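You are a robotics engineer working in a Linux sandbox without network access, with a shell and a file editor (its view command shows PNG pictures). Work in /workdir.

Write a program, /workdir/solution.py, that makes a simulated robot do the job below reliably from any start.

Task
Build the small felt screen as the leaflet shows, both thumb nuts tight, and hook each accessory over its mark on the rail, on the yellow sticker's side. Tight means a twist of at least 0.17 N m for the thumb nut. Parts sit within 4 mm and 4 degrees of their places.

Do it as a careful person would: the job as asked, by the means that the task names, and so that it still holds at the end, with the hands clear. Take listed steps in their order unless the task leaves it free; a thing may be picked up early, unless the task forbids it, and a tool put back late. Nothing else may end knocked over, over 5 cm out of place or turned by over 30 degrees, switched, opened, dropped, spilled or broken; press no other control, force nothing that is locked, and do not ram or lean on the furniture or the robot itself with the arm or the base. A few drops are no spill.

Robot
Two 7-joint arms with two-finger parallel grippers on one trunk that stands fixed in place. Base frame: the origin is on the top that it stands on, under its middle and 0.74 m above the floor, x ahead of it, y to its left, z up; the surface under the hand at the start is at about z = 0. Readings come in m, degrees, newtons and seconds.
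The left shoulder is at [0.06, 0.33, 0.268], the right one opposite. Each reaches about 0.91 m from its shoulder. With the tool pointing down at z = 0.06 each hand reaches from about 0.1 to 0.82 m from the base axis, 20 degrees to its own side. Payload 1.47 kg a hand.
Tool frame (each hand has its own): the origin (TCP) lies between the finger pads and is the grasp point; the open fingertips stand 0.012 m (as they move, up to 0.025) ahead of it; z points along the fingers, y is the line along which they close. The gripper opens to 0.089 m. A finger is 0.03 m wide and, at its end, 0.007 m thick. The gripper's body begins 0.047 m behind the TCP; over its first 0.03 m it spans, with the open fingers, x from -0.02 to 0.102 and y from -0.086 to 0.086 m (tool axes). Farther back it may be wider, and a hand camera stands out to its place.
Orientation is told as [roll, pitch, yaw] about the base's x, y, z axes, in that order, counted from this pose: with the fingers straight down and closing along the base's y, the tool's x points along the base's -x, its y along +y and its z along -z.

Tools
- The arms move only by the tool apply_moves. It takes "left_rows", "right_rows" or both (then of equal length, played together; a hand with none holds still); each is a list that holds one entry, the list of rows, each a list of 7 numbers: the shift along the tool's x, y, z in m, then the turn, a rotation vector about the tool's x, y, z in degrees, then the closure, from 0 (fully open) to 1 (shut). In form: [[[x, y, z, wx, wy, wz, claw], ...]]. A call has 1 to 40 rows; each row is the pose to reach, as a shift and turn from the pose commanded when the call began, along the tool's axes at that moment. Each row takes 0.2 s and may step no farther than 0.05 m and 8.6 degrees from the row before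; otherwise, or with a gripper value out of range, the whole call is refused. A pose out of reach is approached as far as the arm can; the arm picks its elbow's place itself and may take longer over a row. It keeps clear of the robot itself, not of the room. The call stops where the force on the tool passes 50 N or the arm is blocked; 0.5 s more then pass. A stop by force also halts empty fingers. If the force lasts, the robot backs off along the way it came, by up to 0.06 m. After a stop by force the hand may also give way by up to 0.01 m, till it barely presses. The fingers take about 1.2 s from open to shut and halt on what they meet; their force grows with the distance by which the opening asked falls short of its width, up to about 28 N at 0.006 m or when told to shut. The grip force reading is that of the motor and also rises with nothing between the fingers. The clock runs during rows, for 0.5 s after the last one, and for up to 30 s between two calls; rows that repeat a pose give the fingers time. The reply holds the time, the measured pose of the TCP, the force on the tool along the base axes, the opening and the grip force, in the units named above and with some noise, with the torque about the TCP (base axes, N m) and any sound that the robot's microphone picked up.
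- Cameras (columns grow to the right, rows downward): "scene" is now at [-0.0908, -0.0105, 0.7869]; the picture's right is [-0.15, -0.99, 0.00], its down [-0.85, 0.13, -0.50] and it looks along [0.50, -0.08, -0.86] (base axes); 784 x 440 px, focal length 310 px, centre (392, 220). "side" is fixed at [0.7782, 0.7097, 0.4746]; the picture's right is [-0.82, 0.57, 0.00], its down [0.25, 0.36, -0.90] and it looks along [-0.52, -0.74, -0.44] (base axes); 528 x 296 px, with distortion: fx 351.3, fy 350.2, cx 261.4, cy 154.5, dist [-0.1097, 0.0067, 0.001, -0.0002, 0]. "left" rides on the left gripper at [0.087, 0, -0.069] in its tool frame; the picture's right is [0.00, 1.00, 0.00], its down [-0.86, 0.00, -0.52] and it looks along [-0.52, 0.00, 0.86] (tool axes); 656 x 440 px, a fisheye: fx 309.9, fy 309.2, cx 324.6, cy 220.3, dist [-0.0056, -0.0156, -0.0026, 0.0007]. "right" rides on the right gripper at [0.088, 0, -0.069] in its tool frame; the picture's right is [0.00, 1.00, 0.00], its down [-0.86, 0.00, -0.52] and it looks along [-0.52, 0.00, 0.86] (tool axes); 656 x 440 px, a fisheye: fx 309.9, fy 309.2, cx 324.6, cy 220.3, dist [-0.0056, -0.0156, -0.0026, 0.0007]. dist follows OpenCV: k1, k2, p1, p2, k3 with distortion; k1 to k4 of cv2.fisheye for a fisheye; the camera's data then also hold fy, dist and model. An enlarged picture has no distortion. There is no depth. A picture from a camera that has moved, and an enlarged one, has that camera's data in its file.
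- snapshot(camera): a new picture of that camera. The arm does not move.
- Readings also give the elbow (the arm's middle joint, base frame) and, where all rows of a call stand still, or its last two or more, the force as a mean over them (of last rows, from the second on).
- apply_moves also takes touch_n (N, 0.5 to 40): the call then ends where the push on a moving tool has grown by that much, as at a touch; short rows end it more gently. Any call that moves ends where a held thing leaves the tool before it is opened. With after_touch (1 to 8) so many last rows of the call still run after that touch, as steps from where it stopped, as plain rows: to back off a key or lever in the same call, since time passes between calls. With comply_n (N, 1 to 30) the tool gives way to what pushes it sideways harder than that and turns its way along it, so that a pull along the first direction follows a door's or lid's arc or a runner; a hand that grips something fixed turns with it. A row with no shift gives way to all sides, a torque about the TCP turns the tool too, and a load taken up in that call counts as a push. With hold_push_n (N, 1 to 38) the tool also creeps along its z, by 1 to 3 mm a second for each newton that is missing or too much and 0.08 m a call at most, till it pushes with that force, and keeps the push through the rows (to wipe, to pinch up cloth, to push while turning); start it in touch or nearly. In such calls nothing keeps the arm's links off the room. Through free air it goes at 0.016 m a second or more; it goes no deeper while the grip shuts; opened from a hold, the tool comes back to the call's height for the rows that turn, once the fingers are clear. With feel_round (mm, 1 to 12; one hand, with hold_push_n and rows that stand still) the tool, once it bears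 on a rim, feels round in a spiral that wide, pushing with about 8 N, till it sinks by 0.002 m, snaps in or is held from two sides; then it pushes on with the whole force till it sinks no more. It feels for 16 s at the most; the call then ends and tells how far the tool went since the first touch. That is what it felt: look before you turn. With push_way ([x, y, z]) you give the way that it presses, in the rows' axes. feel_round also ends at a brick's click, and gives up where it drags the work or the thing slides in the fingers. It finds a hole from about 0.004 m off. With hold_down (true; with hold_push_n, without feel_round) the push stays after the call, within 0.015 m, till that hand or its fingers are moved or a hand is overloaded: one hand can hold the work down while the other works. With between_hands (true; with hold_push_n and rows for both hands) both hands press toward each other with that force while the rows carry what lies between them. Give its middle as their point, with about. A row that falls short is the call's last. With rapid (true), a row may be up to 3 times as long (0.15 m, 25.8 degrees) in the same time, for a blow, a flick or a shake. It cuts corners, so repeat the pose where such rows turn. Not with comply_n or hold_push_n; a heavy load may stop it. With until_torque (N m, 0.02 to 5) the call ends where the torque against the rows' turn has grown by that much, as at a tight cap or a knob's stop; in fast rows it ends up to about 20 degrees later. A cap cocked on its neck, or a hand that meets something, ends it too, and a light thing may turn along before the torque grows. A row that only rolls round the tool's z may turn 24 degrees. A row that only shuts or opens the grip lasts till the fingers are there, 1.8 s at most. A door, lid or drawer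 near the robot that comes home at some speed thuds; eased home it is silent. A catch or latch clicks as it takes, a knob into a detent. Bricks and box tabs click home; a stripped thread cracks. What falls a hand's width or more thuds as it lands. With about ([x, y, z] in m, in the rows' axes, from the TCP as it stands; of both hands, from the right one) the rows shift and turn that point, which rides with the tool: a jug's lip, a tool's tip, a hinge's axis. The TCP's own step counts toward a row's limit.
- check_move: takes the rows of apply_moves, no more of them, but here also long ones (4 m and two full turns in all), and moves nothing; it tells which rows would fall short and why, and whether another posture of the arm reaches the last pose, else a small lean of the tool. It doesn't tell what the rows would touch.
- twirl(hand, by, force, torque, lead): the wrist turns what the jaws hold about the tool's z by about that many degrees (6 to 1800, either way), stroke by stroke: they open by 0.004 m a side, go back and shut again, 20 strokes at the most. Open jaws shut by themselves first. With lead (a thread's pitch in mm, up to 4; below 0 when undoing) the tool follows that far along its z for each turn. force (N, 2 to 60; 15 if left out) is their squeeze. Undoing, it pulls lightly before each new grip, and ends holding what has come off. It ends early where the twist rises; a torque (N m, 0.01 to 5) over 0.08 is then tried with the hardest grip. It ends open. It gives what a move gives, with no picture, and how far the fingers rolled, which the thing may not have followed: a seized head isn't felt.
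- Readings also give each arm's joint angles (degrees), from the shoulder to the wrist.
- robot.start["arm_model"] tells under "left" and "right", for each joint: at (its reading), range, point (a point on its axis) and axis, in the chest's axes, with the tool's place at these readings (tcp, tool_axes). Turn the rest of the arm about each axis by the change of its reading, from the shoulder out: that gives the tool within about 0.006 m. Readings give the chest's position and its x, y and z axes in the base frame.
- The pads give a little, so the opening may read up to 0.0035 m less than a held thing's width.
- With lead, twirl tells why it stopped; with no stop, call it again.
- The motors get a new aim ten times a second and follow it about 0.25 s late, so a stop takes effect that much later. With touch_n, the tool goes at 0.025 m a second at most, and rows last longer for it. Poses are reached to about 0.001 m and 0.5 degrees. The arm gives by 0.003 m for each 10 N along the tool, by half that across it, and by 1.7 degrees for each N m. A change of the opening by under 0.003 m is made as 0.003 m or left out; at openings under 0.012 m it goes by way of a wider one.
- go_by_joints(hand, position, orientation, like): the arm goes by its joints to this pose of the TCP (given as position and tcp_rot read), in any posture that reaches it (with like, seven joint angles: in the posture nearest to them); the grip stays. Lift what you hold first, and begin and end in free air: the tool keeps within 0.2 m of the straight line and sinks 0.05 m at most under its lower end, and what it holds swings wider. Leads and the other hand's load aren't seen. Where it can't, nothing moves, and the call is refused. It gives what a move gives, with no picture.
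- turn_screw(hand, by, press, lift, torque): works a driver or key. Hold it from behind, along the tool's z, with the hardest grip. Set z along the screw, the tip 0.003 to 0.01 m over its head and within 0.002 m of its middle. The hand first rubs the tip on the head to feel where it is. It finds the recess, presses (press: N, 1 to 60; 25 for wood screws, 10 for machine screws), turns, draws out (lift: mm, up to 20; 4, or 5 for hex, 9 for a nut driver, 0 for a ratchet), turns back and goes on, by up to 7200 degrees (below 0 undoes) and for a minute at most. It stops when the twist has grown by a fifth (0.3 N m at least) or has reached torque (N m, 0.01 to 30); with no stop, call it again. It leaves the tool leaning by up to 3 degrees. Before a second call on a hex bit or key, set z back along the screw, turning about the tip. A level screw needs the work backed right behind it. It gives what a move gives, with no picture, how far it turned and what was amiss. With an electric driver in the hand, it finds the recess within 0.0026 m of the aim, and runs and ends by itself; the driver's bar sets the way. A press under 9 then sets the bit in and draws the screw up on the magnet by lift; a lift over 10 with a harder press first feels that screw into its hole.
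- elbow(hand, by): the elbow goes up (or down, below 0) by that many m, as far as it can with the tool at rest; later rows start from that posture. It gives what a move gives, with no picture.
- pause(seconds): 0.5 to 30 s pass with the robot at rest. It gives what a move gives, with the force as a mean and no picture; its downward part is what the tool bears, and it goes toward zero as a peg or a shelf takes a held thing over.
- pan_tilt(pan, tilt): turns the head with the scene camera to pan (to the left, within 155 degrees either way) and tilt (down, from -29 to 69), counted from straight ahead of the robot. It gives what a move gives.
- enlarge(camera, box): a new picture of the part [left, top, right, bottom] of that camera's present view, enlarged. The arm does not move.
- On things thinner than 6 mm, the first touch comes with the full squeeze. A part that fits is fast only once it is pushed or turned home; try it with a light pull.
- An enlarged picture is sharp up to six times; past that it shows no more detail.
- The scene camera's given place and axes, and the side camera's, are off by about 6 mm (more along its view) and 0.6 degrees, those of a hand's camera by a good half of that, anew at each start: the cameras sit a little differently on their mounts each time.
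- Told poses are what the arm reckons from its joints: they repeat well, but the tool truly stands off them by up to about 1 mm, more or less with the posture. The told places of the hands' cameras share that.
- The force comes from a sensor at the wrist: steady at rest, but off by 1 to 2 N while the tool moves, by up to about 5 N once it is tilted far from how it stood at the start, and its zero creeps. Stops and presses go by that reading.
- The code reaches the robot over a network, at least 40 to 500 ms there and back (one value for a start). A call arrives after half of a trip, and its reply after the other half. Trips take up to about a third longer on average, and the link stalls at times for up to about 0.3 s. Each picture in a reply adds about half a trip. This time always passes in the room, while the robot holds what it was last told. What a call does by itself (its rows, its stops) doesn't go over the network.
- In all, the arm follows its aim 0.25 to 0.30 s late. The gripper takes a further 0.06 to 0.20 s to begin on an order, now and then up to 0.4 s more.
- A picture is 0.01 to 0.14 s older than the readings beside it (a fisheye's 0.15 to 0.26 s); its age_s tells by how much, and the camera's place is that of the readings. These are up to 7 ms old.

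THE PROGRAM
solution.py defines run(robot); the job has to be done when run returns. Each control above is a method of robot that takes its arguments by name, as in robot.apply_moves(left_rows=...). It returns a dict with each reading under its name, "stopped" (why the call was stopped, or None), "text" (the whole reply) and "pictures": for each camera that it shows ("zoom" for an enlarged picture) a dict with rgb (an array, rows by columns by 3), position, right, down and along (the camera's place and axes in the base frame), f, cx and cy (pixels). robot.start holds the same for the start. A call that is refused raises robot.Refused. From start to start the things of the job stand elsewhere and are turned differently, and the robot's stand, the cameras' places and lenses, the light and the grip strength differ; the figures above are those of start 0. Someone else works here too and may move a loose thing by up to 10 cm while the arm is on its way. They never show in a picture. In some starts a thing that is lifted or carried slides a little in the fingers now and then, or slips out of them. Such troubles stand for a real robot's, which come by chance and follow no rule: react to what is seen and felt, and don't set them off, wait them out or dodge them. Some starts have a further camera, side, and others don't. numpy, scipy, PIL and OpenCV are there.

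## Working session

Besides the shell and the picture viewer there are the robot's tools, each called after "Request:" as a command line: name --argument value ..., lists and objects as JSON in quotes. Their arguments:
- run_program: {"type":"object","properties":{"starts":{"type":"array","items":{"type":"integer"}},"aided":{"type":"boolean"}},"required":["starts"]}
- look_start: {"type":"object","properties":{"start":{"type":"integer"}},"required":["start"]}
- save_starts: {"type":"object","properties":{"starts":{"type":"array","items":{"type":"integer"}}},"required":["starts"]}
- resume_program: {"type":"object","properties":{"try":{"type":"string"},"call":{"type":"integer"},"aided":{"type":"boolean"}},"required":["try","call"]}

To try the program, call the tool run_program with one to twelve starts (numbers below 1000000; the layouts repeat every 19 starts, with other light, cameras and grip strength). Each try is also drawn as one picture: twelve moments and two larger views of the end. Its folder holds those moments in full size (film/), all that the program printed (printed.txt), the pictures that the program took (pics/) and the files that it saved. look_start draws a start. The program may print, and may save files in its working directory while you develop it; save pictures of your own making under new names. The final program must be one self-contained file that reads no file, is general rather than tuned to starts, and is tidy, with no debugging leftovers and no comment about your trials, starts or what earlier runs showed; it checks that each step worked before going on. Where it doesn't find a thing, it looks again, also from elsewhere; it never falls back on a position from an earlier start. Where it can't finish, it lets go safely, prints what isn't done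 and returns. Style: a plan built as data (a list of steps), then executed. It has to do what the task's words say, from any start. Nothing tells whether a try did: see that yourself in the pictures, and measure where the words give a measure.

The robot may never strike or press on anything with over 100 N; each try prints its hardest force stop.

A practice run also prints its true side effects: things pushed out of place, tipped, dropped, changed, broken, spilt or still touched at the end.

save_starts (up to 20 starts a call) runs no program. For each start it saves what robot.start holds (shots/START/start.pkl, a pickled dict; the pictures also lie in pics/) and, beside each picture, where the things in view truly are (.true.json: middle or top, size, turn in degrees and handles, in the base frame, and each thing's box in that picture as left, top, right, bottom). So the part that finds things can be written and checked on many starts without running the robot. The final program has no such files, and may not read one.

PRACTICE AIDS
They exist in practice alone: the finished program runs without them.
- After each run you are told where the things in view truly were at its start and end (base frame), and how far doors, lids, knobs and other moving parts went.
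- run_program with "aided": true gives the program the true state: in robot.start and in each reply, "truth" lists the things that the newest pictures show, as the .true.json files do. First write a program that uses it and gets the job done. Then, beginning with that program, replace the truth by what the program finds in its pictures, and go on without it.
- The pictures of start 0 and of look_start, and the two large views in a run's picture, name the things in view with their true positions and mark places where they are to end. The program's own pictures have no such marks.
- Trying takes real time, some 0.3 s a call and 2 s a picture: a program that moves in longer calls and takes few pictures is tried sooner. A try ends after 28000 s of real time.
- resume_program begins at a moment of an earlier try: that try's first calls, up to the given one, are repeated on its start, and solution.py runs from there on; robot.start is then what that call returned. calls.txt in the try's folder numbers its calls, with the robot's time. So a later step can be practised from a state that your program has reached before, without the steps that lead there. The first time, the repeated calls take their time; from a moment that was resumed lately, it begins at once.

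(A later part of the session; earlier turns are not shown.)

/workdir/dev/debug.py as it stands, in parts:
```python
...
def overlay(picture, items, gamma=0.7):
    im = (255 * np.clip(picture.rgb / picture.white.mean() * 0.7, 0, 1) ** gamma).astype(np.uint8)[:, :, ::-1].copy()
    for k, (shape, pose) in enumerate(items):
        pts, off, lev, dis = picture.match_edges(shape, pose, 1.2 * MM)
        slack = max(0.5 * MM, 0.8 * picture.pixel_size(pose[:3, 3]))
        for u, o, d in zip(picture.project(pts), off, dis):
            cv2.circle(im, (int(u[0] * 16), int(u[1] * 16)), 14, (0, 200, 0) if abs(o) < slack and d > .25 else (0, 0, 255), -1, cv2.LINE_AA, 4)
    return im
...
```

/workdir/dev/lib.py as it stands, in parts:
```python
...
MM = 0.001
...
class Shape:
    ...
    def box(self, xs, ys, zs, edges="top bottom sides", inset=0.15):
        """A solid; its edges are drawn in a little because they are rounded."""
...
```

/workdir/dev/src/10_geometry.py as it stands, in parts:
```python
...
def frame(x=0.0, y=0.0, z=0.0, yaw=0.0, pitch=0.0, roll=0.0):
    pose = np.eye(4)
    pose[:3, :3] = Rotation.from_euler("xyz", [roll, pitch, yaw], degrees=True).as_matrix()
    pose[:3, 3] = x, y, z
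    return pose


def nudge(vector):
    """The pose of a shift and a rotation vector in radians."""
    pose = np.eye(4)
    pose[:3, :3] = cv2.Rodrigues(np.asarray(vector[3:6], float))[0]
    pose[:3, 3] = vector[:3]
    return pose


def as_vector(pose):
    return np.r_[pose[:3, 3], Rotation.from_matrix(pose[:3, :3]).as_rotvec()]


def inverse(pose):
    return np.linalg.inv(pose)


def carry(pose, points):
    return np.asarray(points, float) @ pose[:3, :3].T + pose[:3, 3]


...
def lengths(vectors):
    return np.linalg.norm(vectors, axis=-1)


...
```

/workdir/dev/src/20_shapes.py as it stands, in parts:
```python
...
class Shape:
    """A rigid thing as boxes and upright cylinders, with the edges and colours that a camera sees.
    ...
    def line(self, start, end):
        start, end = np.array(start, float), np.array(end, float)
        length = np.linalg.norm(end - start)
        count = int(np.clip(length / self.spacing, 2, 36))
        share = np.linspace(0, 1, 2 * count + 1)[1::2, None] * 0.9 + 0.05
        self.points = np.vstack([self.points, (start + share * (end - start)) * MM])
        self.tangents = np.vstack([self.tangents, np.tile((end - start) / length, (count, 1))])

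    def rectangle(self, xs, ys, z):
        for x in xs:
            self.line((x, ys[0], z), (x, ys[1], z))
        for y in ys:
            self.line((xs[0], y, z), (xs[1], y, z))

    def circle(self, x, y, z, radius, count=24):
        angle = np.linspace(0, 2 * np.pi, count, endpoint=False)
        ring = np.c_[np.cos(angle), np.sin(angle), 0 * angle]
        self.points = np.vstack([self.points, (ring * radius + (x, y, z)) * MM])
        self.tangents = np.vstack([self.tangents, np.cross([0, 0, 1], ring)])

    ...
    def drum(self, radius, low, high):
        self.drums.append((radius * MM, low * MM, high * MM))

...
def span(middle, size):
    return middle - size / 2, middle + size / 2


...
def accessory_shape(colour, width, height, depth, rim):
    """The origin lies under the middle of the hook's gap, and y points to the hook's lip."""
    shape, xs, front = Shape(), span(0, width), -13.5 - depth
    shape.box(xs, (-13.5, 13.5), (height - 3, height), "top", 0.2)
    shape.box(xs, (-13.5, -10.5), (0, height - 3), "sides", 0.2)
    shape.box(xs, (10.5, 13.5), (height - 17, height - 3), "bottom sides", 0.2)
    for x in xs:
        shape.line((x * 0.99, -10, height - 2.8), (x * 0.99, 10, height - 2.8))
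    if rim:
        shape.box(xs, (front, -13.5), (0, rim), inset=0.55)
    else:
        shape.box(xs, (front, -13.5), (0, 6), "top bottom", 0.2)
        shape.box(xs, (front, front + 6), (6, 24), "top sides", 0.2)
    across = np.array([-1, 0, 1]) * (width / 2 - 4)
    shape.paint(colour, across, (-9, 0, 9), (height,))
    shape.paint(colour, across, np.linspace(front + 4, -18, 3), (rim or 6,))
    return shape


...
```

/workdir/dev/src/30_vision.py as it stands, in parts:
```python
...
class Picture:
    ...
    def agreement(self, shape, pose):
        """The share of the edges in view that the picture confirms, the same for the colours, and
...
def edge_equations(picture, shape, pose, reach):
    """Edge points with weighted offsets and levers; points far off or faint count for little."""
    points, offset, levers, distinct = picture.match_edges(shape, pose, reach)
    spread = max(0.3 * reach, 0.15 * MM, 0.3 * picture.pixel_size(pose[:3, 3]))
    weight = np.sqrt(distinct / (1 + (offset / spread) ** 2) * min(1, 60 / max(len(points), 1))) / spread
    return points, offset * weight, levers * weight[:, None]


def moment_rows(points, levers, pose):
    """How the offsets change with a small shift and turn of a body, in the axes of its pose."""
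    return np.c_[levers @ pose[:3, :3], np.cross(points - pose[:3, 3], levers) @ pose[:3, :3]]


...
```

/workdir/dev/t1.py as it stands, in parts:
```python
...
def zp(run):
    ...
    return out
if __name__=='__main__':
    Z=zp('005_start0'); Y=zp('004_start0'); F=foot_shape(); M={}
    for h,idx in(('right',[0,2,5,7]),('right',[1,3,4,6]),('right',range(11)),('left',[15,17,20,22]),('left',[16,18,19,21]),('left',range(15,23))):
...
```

View /workdir/dev/t.png

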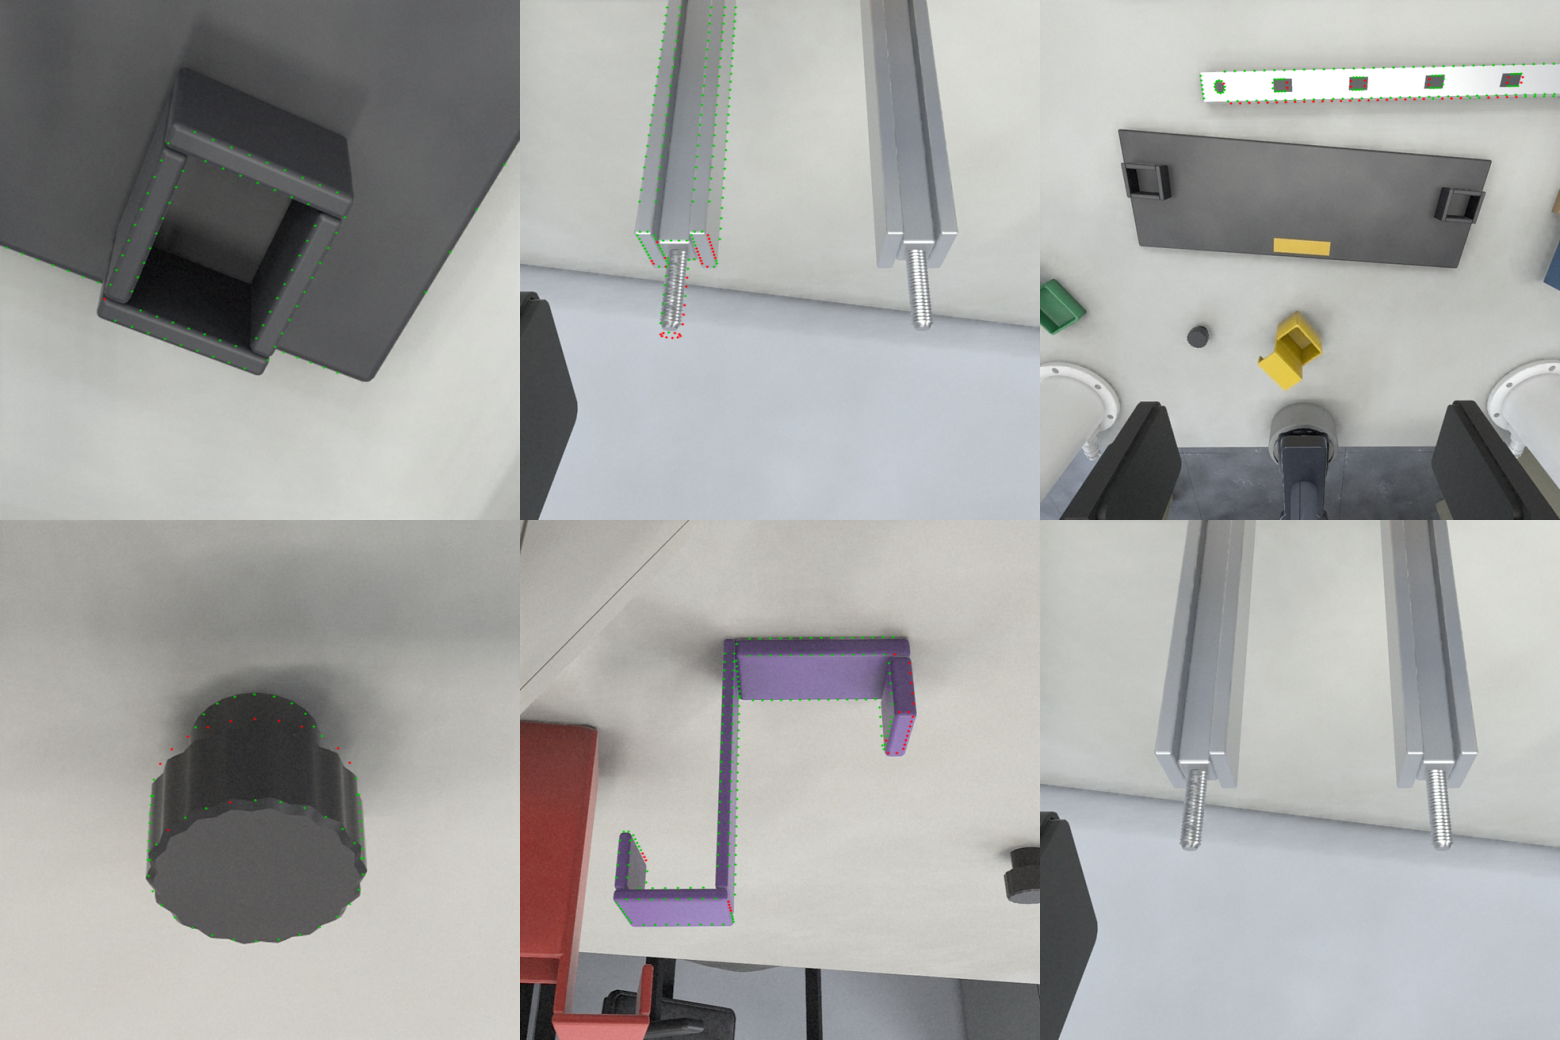

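```bash
cd /workdir/dev; cat > t2.py <<'E'
from t1 import *
def dims(build,x,views,doubt=(3,3,3,.3,.3,2),reach=(2,1.5,1,.8,.6,.5,.5)):
    x=dict(x); keys=list(x); x0=dict(x); views=[list(v) for v in views]; g0=[v[1] for v in views]
    for w in reach:
        sh=build(**x); D=[(build(**{**x,k:x[k]+1e-4}).points-sh.points)/1e-4 for k in keys]
        n=len(keys)+6*len(views); A=[np.eye(n)*np.r_[[1/1.5]*len(keys),np.tile(1/np.r_[np.array(doubt[:3])*MM,np.radians(doubt[3:])],len(views))]]
        b=[A[0]@np.r_[[x0[k]-x[k] for k in keys],np.concatenate([-as_vector(inverse(g)@v[1]) for g,v in zip(g0,views)])]]
        for i,(p,pose) in enumerate(views):
            pts,off,lev=edge_equations(p,sh,pose,w*MM); loc=carry(inverse(pose),pts)
            d=lengths(loc[:,None]-sh.points[None]); j=d.argmin(1); ok=d.min(1)<1e-7
            B=np.zeros((len(pts),n))
            for k in range(len(keys)): B[:,k]=((D[k][j]@pose[:3,:3].T)*lev).sum(1)*ok
            B[:,len(keys)+6*i:][:,:6]=moment_rows(pts,lev,pose); A.append(B); b.append(off)
        s=np.linalg.lstsq(np.vstack(A),np.concatenate(b),rcond=None)[0]
        for k,kk in enumerate(keys): x[kk]+=s[k]
        for i,v in enumerate(views): v[1]=v[1]@nudge(s[len(keys)+6*i:][:6])
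    print({k:round(float(v),2) for k,v in x.items()}, [round(float(p.agreement(build(**x),q)[0]),2) for p,q in views])
    print('   z',[round(q[2,3]*1e3,1) for p,q in views])
    return build(**x),views
if __name__=='__main__':
    Z=zp('005_start0'); Y=zp('004_start0')
    M=dict(right=frame(-.0024,.0042,.0033,.22,.05,-.48),left=frame(0,-.0023,.0009,.15,.36,.06))
    for p in Z+Y:
        if p.cam in M: p.eye=p.eye@M[p.cam]
    def foot(t0,t1,W,W0,L0,sy,a,b,A,B,kx,k0,k1,kz):
        s=Shape(); s.box(span(0,349.5),span(0,104.5),(t0,t1),'')
        s.rectangle(span(0,349.5),span(0,W),t1); s.rectangle(span(0,L0),span(0,W0),t0)
        for x in(-150,150):
            for side in (-1, 1):
                s.box(span(x + side * 15.25, 4), span(12.5, 28.5), (t1, 32), ""); s.box(span(x, 34.5), span(12.5 + side * 12.25, 4), (t1, 32), "")
            s.rectangle(span(x,a),span(sy,b),31.7); s.rectangle(span(x,A),span(sy,B),31.7)
        s.rectangle((-kx,kx),(k0,k1),kz); return s
    g=frame(.3155,-.002,0,-94.3)
    r1=dims(foot,dict(t0=1.5,t1=9,W=104.5,W0=104.5,L0=349.5,sy=12.5,a=27.1,b=21.1,A=33.9,B=27.9,kx=30,k0=-49,k1=-33,kz=9.5),[(p,g) for p in Z[:11]+Z[15:24]+[Y[0],Y[1],Y[8]]],doubt=(.5,.5,.5,.05,.05,.1))
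    def post(a,b,c,w,h,top,r):
        s=Shape(2.5)
        for side in(-1,1): s.box(span(0,a),sorted((side*c/2,side*b/2)),(0,h),'top sides',0)
        s.box(span(0,w),span(0,10.4),(0,h),'')
        for x in(-w/2,w/2): s.line((x,-5,h),(x,5,h))
        s.drum(3,h,177); s.circle(0,0,top,r,10); return s
    r2=dims(post,dict(a=25.85,b=19.85,c=10.5,w=13.8,h=154,top=177.5,r=2.6),[(p,frame(x,y,.012,-70)) for p in Z[11:15]+Y[3:8] for x,y in((.4055,-.4312),(.4713,-.4072))],doubt=(1,1,.4,.1,.1,.3))
    def rail(L,W,r,m1,m2,ma,mb,W0):
        s=Shape(); s.box(span(0,L),span(0,W),(0,14),'top',0); s.rectangle(span(0,L),span(0,W0),0)
        for x in(-150,150): s.circle(x,0,14,r,12)
        for x in(-m2,-m1,m1,m2): s.rectangle(span(x,ma),span(0,mb),14.1)
        return s
    r3=dims(rail,dict(L=330,W=19.9,r=4.25,m1=33,m2=99,ma=12.1,mb=8,W0=19.9),[(p,frame(.4118,-.0802,0,-89.2)) for p in Z[:4]+Z[15:19]+[Y[2]]],doubt=(1,1,.4,.1,.1,.3))
    def nut(r0,r1,r2,z1,z2):
        s=Shape(); s.drum(r0,0,z1); s.drum(12.2,z1,z2); s.circle(0,0,.1,r0,20); s.circle(0,0,z1,r1,28); s.circle(0,0,z2,r2,28); return s
    r4=dims(nut,dict(r0=7.5,r1=12.1,r2=12.1,z1=10.5,z2=21.5),[(p,frame(.3305,.3914,0)) for p in Y[9:11]],doubt=(1,1,.4,.1,.1,.3))
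    ims=[overlay(v[i][0],[(s,v[i][1])]) for (s,v),i in((r1,19),(r2,6),(r4,1))]
    cv2.imwrite('t.png',np.hstack([cv2.resize(i,(520,520),interpolation=cv2.INTER_AREA) for i in ims]))
E
python3 t2.py
```

```text
{'t0': 2.12, 't1': 9.1, 'W': 104.85, 'W0': 105.01, 'L0': 349.77, 'sy': 12.43, 'a': 27.47, 'b': 21.02, 'A': 33.88, 'B': 27.64, 'kx': 30.13, 'k0': -47.63, 'k1': -33.3, 'kz': 10.83} [0.93, 0.88, 0.92, 0.95, 0.72, 0.91, 0.96, 1.0, 0.99, 0.7, 0.96, 0.93, 0.92, 0.91, 0.95, 0.68, 0.94, 0.9, 0.9, 0.5, 0.95, 0.95, 0.89]
   z [np.float64(0.5), np.float64(0.2), np.float64(0.5), np.float64(0.4), np.float64(0.2), np.float64(-0.3), np.float64(-0.5), np.float64(0.3), np.float64(-0.5), np.float64(-0.3), np.float64(-0.1), np.float64(0.3), np.float64(0.8), np.float64(0.3), np.float64(0.7), np.float64(0.2), np.float64(0.0), np.float64(-0.3), np.float64(-0.9), np.float64(0.1), np.float64(0.5), np.float64(-0.4), np.float64(-0.4)]
{'a': 25.77, 'b': 19.65, 'c': 10.33, 'w': 13.45, 'h': 154.92, 'top': 177.86, 'r': 2.03} [0.92, 0.88, 0.89, 0.87, 0.92, 0.94, 0.97, 0.94, 0.96, 0.93, 0.85, 0.94, 0.95, 0.92, 0.8, 0.48, 0.84, 0.85]
   z [np.float64(12.4), np.float64(11.7), np.float64(11.8), np.float64(11.9), np.float64(12.0), np.float64(11.9), np.float64(12.1), np.float64(12.0), np.float64(11.9), np.float64(12.0), np.float64(11.8), np.float64(12.0), np.float64(12.1), np.float64(11.9), np.float64(12.6), np.float64(12.3), np.float64(11.8), np.float64(11.9)]
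{'L': 329.59, 'W': 19.53, 'r': 3.72, 'm1': 33.89, 'm2': 98.03, 'ma': 12.09, 'mb': 8.77, 'W0': 19.01} [0.77, 0.77, 0.74, 0.77, 0.75, 0.79, 0.75, 0.76, 0.82]
   z [np.float64(0.0), np.float64(0.4), np.float64(0.0), np.float64(-0.0), np.float64(0.1), np.float64(0.1), np.float64(-0.3), np.float64(0.4), np.float64(-0.0)]
{'r0': 7.77, 'r1': 12.3, 'r2': 12.21, 'z1': 11.23, 'z2': 21.42} [0.98, 0.91]
   z [np.float64(-0.0), np.float64(0.5)]
```

View /workdir/dev/t.png

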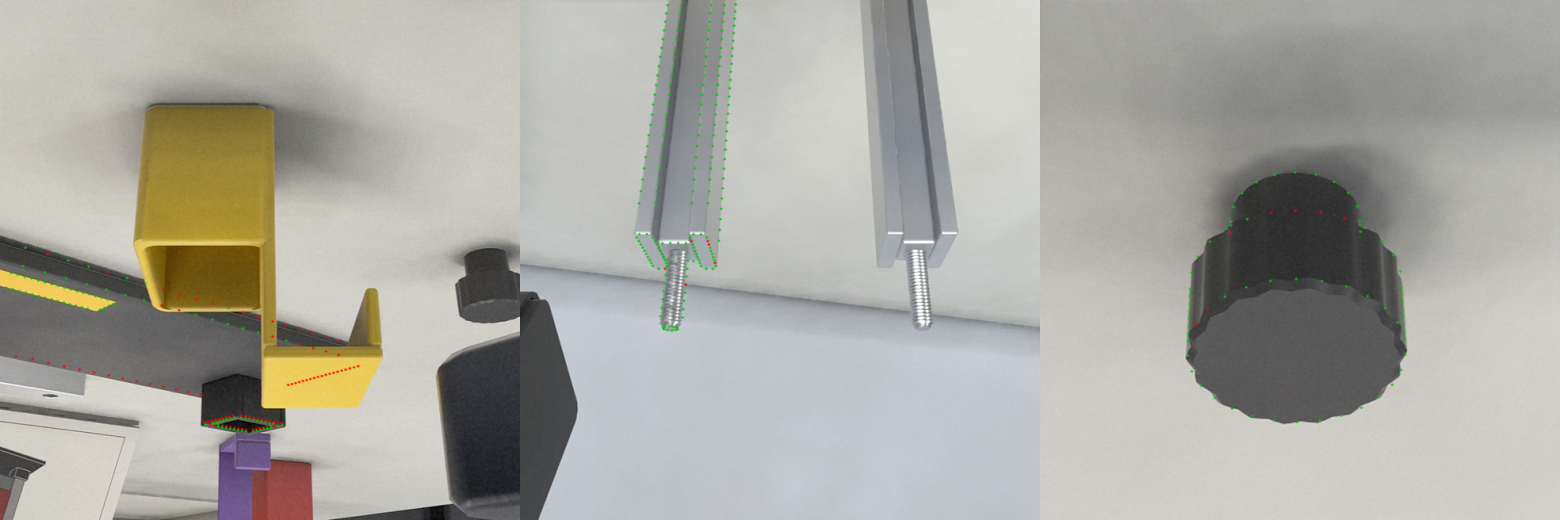

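```bash
cd /workdir; ls; ls dev dev/src runs; cat dev/src/10_geometry.py dev/src/20_shapes.py
```

```text
dev
pics
runs
shots
solution.py
start0
dev:
base0.py
build.py
cam.py
debug.py
g1.json
g1.py
g1b.json
g2.py
g3.py
g4.py
g5.py
g6.py
leaf.py
lib.py
list.py
list2.py
m0.png
m12.png
m16.png
m4.png
m8.png
mont.py
src
t.png
t1.py
t2.py
vis.py

dev/src:
10_geometry.py
20_shapes.py
30_vision.py

runs:
002_start3
003_start0
004_start0
005_start0
006_start0
007_start0
"""Builds the small felt screen of the leaflet and hangs its four accessories on the rail.

The parts are found by matching their models to the pictures. The job is the list PLAN; each
step fetches one part, lines it up with its place by the hand's camera, sets it in by touch and
checks the result. Lengths are in m and angles in degrees, except where a name or a comment says mm.
"""
import itertools

import cv2
import numpy as np
from scipy.spatial.transform import Rotation

MM = 0.001


class Setback(Exception):
    """An attempt did not work out; the step may be tried again."""


# ---------------------------------------------------------------- poses (4 x 4 matrices)

def frame(x=0.0, y=0.0, z=0.0, yaw=0.0, pitch=0.0, roll=0.0):
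    pose = np.eye(4)
    pose[:3, :3] = Rotation.from_euler("xyz", [roll, pitch, yaw], degrees=True).as_matrix()
    pose[:3, 3] = x, y, z
    return pose


def nudge(vector):
    """The pose of a shift and a rotation vector in radians."""
    pose = np.eye(4)
    pose[:3, :3] = cv2.Rodrigues(np.asarray(vector[3:6], float))[0]
    pose[:3, 3] = vector[:3]
    return pose


def as_vector(pose):
    return np.r_[pose[:3, 3], Rotation.from_matrix(pose[:3, :3]).as_rotvec()]


def inverse(pose):
    return np.linalg.inv(pose)


def carry(pose, points):
    return np.asarray(points, float) @ pose[:3, :3].T + pose[:3, 3]


def shifted(pose, shift):
    moved = pose.copy()
    moved[:3, 3] += shift
    return moved


def raised(pose, height):
    return shifted(pose, [0.0, 0.0, height])


def heading(pose):
    return np.degrees(np.arctan2(pose[1, 0], pose[0, 0]))


def gap_between(a, b):
    """Distance and angle between two poses."""
    step = as_vector(inverse(a) @ b)
    return np.linalg.norm(step[:3]), np.degrees(np.linalg.norm(step[3:]))


def lengths(vectors):
    return np.linalg.norm(vectors, axis=-1)


def wrap(angle):
    return (angle + 180.0) % 360.0 - 180.0


FINGERS_DOWN = np.diag([-1.0, 1.0, -1.0, 1.0])


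# ---------------------------------------------------------------- models of the parts

class Shape:
    """A rigid thing as boxes and upright cylinders, with the edges and colours that a camera sees.

    The building methods take mm.
    """

    def __init__(self, spacing=3.0):
        self.spacing = spacing
        self.boxes = np.zeros((0, 2, 3))
        self.drums = []
        self.points = np.zeros((0, 3))
        self.tangents = np.zeros((0, 3))
        self.colours = {}

    def line(self, start, end):
        start, end = np.array(start, float), np.array(end, float)
        length = np.linalg.norm(end - start)
        count = int(np.clip(length / self.spacing, 2, 36))
        share = np.linspace(0, 1, 2 * count + 1)[1::2, None] * 0.9 + 0.05
        self.points = np.vstack([self.points, (start + share * (end - start)) * MM])
        self.tangents = np.vstack([self.tangents, np.tile((end - start) / length, (count, 1))])

    def rectangle(self, xs, ys, z):
        for x in xs:
            self.line((x, ys[0], z), (x, ys[1], z))
        for y in ys:
            self.line((xs[0], y, z), (xs[1], y, z))

    def circle(self, x, y, z, radius, count=24):
        angle = np.linspace(0, 2 * np.pi, count, endpoint=False)
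        ring = np.c_[np.cos(angle), np.sin(angle), 0 * angle]
        self.points = np.vstack([self.points, (ring * radius + (x, y, z)) * MM])
        self.tangents = np.vstack([self.tangents, np.cross([0, 0, 1], ring)])

    def box(self, xs, ys, zs, edges="top bottom sides", inset=0.15):
        """A solid; its edges are drawn in a little because they are rounded."""
        self.boxes = np.vstack([self.boxes, [np.array([xs, ys, zs]).T * MM]])
        xs, ys, zs = ((low + inset, high - inset) for low, high in (xs, ys, zs))
        if "top" in edges:
            self.rectangle(xs, ys, zs[1])
        if "bottom" in edges:
            self.rectangle(xs, ys, zs[0])
        if "sides" in edges:
            for x, y in itertools.product(xs, ys):
                self.line((x, y, zs[0]), (x, y, zs[1]))

    def drum(self, radius, low, high):
        self.drums.append((radius * MM, low * MM, high * MM))

    def paint(self, colour, xs, ys, zs):
        spots = np.array(list(itertools.product(xs, ys, zs)), float) * MM
        self.colours[colour] = np.vstack([self.colours.get(colour, np.zeros((0, 3))), spots])

    def solids(self):
        """All solids as boxes."""
        return np.array([*self.boxes, *([(-r, -r, low), (r, r, high)] for r, low, high in self.drums)])

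    def corners(self):
        return np.array([c for box in self.solids() for c in itertools.product(*box.T)])

    def hides(self, points, eye, grow=-0.45 * MM):
        """Which of the points this shape covers from the eye; all in the shape's axes."""
        ray = eye - points
        ray[np.abs(ray) < 1e-9] = 1e-9
        hidden = np.zeros(len(points), bool)
        for low, high in self.boxes:
            a, b = (low - grow - points) / ray, (high + grow - points) / ray
            enter, leave = np.minimum(a, b).max(1), np.maximum(a, b).min(1)
            hidden |= (enter < leave) & (leave > 0) & (enter < 1)
        for radius, low, high in self.drums:
            a, b = (low - grow - points[:, 2]) / ray[:, 2], (high + grow - points[:, 2]) / ray[:, 2]
            enter, leave = np.maximum(np.minimum(a, b), 0), np.minimum(np.maximum(a, b), 1)
            nearest = -(points * ray)[:, :2].sum(1) / (ray[:, :2] ** 2).sum(1)
            spot = points + np.clip(nearest, enter, leave)[:, None] * ray
            hidden |= (enter < leave) & (lengths(spot[:, :2]) < radius + grow)
        return hidden

    def edges_from(self, eye):
        """Points and tangents of the edges that show from the eye."""
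        points, tangents = [self.points], [self.tangents]
        for radius, low, high in self.drums:
            distance = np.hypot(eye[0], eye[1])
            for side in (-1, 1) if distance > 3 * radius else ():
                angle = np.arctan2(eye[1], eye[0]) + side * np.arccos(radius / distance)
                heights = np.linspace(low, high, 10)[1:-1]
                points.append([(radius * np.cos(angle), radius * np.sin(angle), z) for z in heights])
                tangents.append([(0, 0, 1)] * len(heights))
        points, tangents = np.vstack(points), np.vstack(tangents)
        shown = ~self.hides(points, eye)
        return points[shown], tangents[shown]


def span(middle, size):
    return middle - size / 2, middle + size / 2


def foot_shape():
    shape = Shape()
    shape.box(span(0, 350), span(0, 105), (2, 10), "top bottom", 0.25)
    for x in (-150, 150):
        for side in (-1, 1):
            shape.box(span(x + side * 15.25, 4), span(12.5, 28.5), (10, 32), "")
            shape.box(span(x, 34.5), span(12.5 + side * 12.25, 4), (10, 32), "")
        shape.rectangle(span(x, 27.1), span(12.5, 21.1), 31.7)
        shape.rectangle(span(x, 33.9), span(12.5, 27.9), 31.7)
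    shape.rectangle((-30, 30), (-49, -33), 10.2)
    shape.paint("dark", np.linspace(-165, 165, 10), (-25, 12, 44), (10,))
    shape.paint("yellow", (-20, 0, 20), (-41,), (10,))
    return shape


def post_shape():
    shape = Shape(2.5)
    for side in (-1, 1):
        shape.box(span(0, 26), span(side * 7.6, 4.8), (0, 152), inset=0.08)
    shape.box(span(0, 14), span(0, 10.4), (0, 152), "")
    for x, z in itertools.product((-6.9, 6.9), (0.1, 151.9)):
        shape.line((x, -5, z), (x, 5, z))
    shape.drum(3, 152, 177)
    shape.circle(0, 0, 177.5, 2.7, 10)
    shape.paint("plain", (-8, 8), (-7, 7), (100, 150))
    return shape


def panel_shape(colour):
    shape = Shape()
    shape.box(span(0, 284), span(0, 9), (0, 66), inset=0.1)
    shape.paint(colour, np.linspace(-130, 130, 9), (0,), (30, 58))
    return shape


def rail_shape():
    shape = Shape()
    shape.box(span(0, 330), span(0, 20), (0, 14), "top bottom", 0.05)
    for x in (-150, 150):
        shape.circle(x, 0, 14, 4.25, 12)
    for x in (-99, -33, 33, 99):
        shape.rectangle(span(x, 12), span(0, 8), 14.1)
    shape.paint("bright", (-125, -80, -55, -12, 12, 55, 80, 125), (0,), (14,))
    shape.paint("dark", (-99, -33, 33, 99), (0,), (14,))
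    return shape


def nut_shape():
    shape = Shape()
    shape.drum(7.5, 0, 9)
    shape.drum(12.2, 9, 21.7)
    shape.circle(0, 0, 0.1, 7.5, 20)
    shape.circle(0, 0, 9.2, 12.1, 28)
    shape.circle(0, 0, 21.6, 12.1, 28)
    shape.paint("dark", (-6, 0, 6), (-6, 0, 6), (21,))
    return shape


def accessory_shape(colour, width, height, depth, rim):
    """The origin lies under the middle of the hook's gap, and y points to the hook's lip."""
    shape, xs, front = Shape(), span(0, width), -13.5 - depth
    shape.box(xs, (-13.5, 13.5), (height - 3, height), "top", 0.2)
    shape.box(xs, (-13.5, -10.5), (0, height - 3), "sides", 0.2)
    shape.box(xs, (10.5, 13.5), (height - 17, height - 3), "bottom sides", 0.2)
    for x in xs:
        shape.line((x * 0.99, -10, height - 2.8), (x * 0.99, 10, height - 2.8))
    if rim:
        shape.box(xs, (front, -13.5), (0, rim), inset=0.55)
    else:
        shape.box(xs, (front, -13.5), (0, 6), "top bottom", 0.2)
        shape.box(xs, (front, front + 6), (6, 24), "top sides", 0.2)
    across = np.array([-1, 0, 1]) * (width / 2 - 4)
    shape.paint(colour, across, (-9, 0, 9), (height,))
    shape.paint(colour, across, np.linspace(front + 4, -18, 3), (rim or 6,))
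    return shape


def post_holder_shape():
    shape = Shape()
    shape.box(span(0, 60), span(0, 120), (0, 12), "top bottom")
    for y in (-35, 35):
        shape.box(span(0, 38), span(y, 32), (12, 28), "top")
    shape.paint("wood", (-25, 25), np.linspace(-54, 54, 6), (12,))
    return shape


def leaflet_shape():
    """The leaning sheet, as the steps of a solid wedge; x runs along it and y to its back."""
    shape = Shape()
    for low in range(0, 265, 20):
        shape.box(span(0, 420), (-96.5 + low * 0.71, 96.5), (low, min(low + 20, 265)), "")
    return shape


def block_shape(xs, ys, zs):
    shape = Shape()
    shape.box(xs, ys, zs, "")
    return shape


def fingertip_reach(opening):
    """How far the fingertips stand ahead of the TCP."""
    return np.sqrt(0.055 ** 2 - (opening / 2 - 0.009) ** 2) - 0.0298


def gripper_shape(opening):
    """The gripper in the tool's axes."""
    shape, tip, inner = Shape(), fingertip_reach(opening) / MM, opening / 2 / MM
    for side in (-1, 1):
        for half, ys, zs in ((16, (0, 7), (tip - 42, tip)), (10, (7, 13), (tip - 42, tip - 10)),
                             (16, (4, 18), (tip - 70, tip - 40)), (8, (18, 50 - inner / 6), (-85, tip - 50))):
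            shape.box((-half, half), sorted(side * (inner + y) for y in ys), zs, "")
    shape.box((-26, 32), (-52, 52), (-85, -47), "")
    shape.box((-37, 37), (-52, 52), (-160, -85), "")
    shape.box((-57, -37), (-20, 20), (-122, -81), "")
    shape.box((37, 80), (-6, 6), (-128, -88), "")
    shape.box((77, 113), (-13, 13), (-101, -65), "")
    return shape
```

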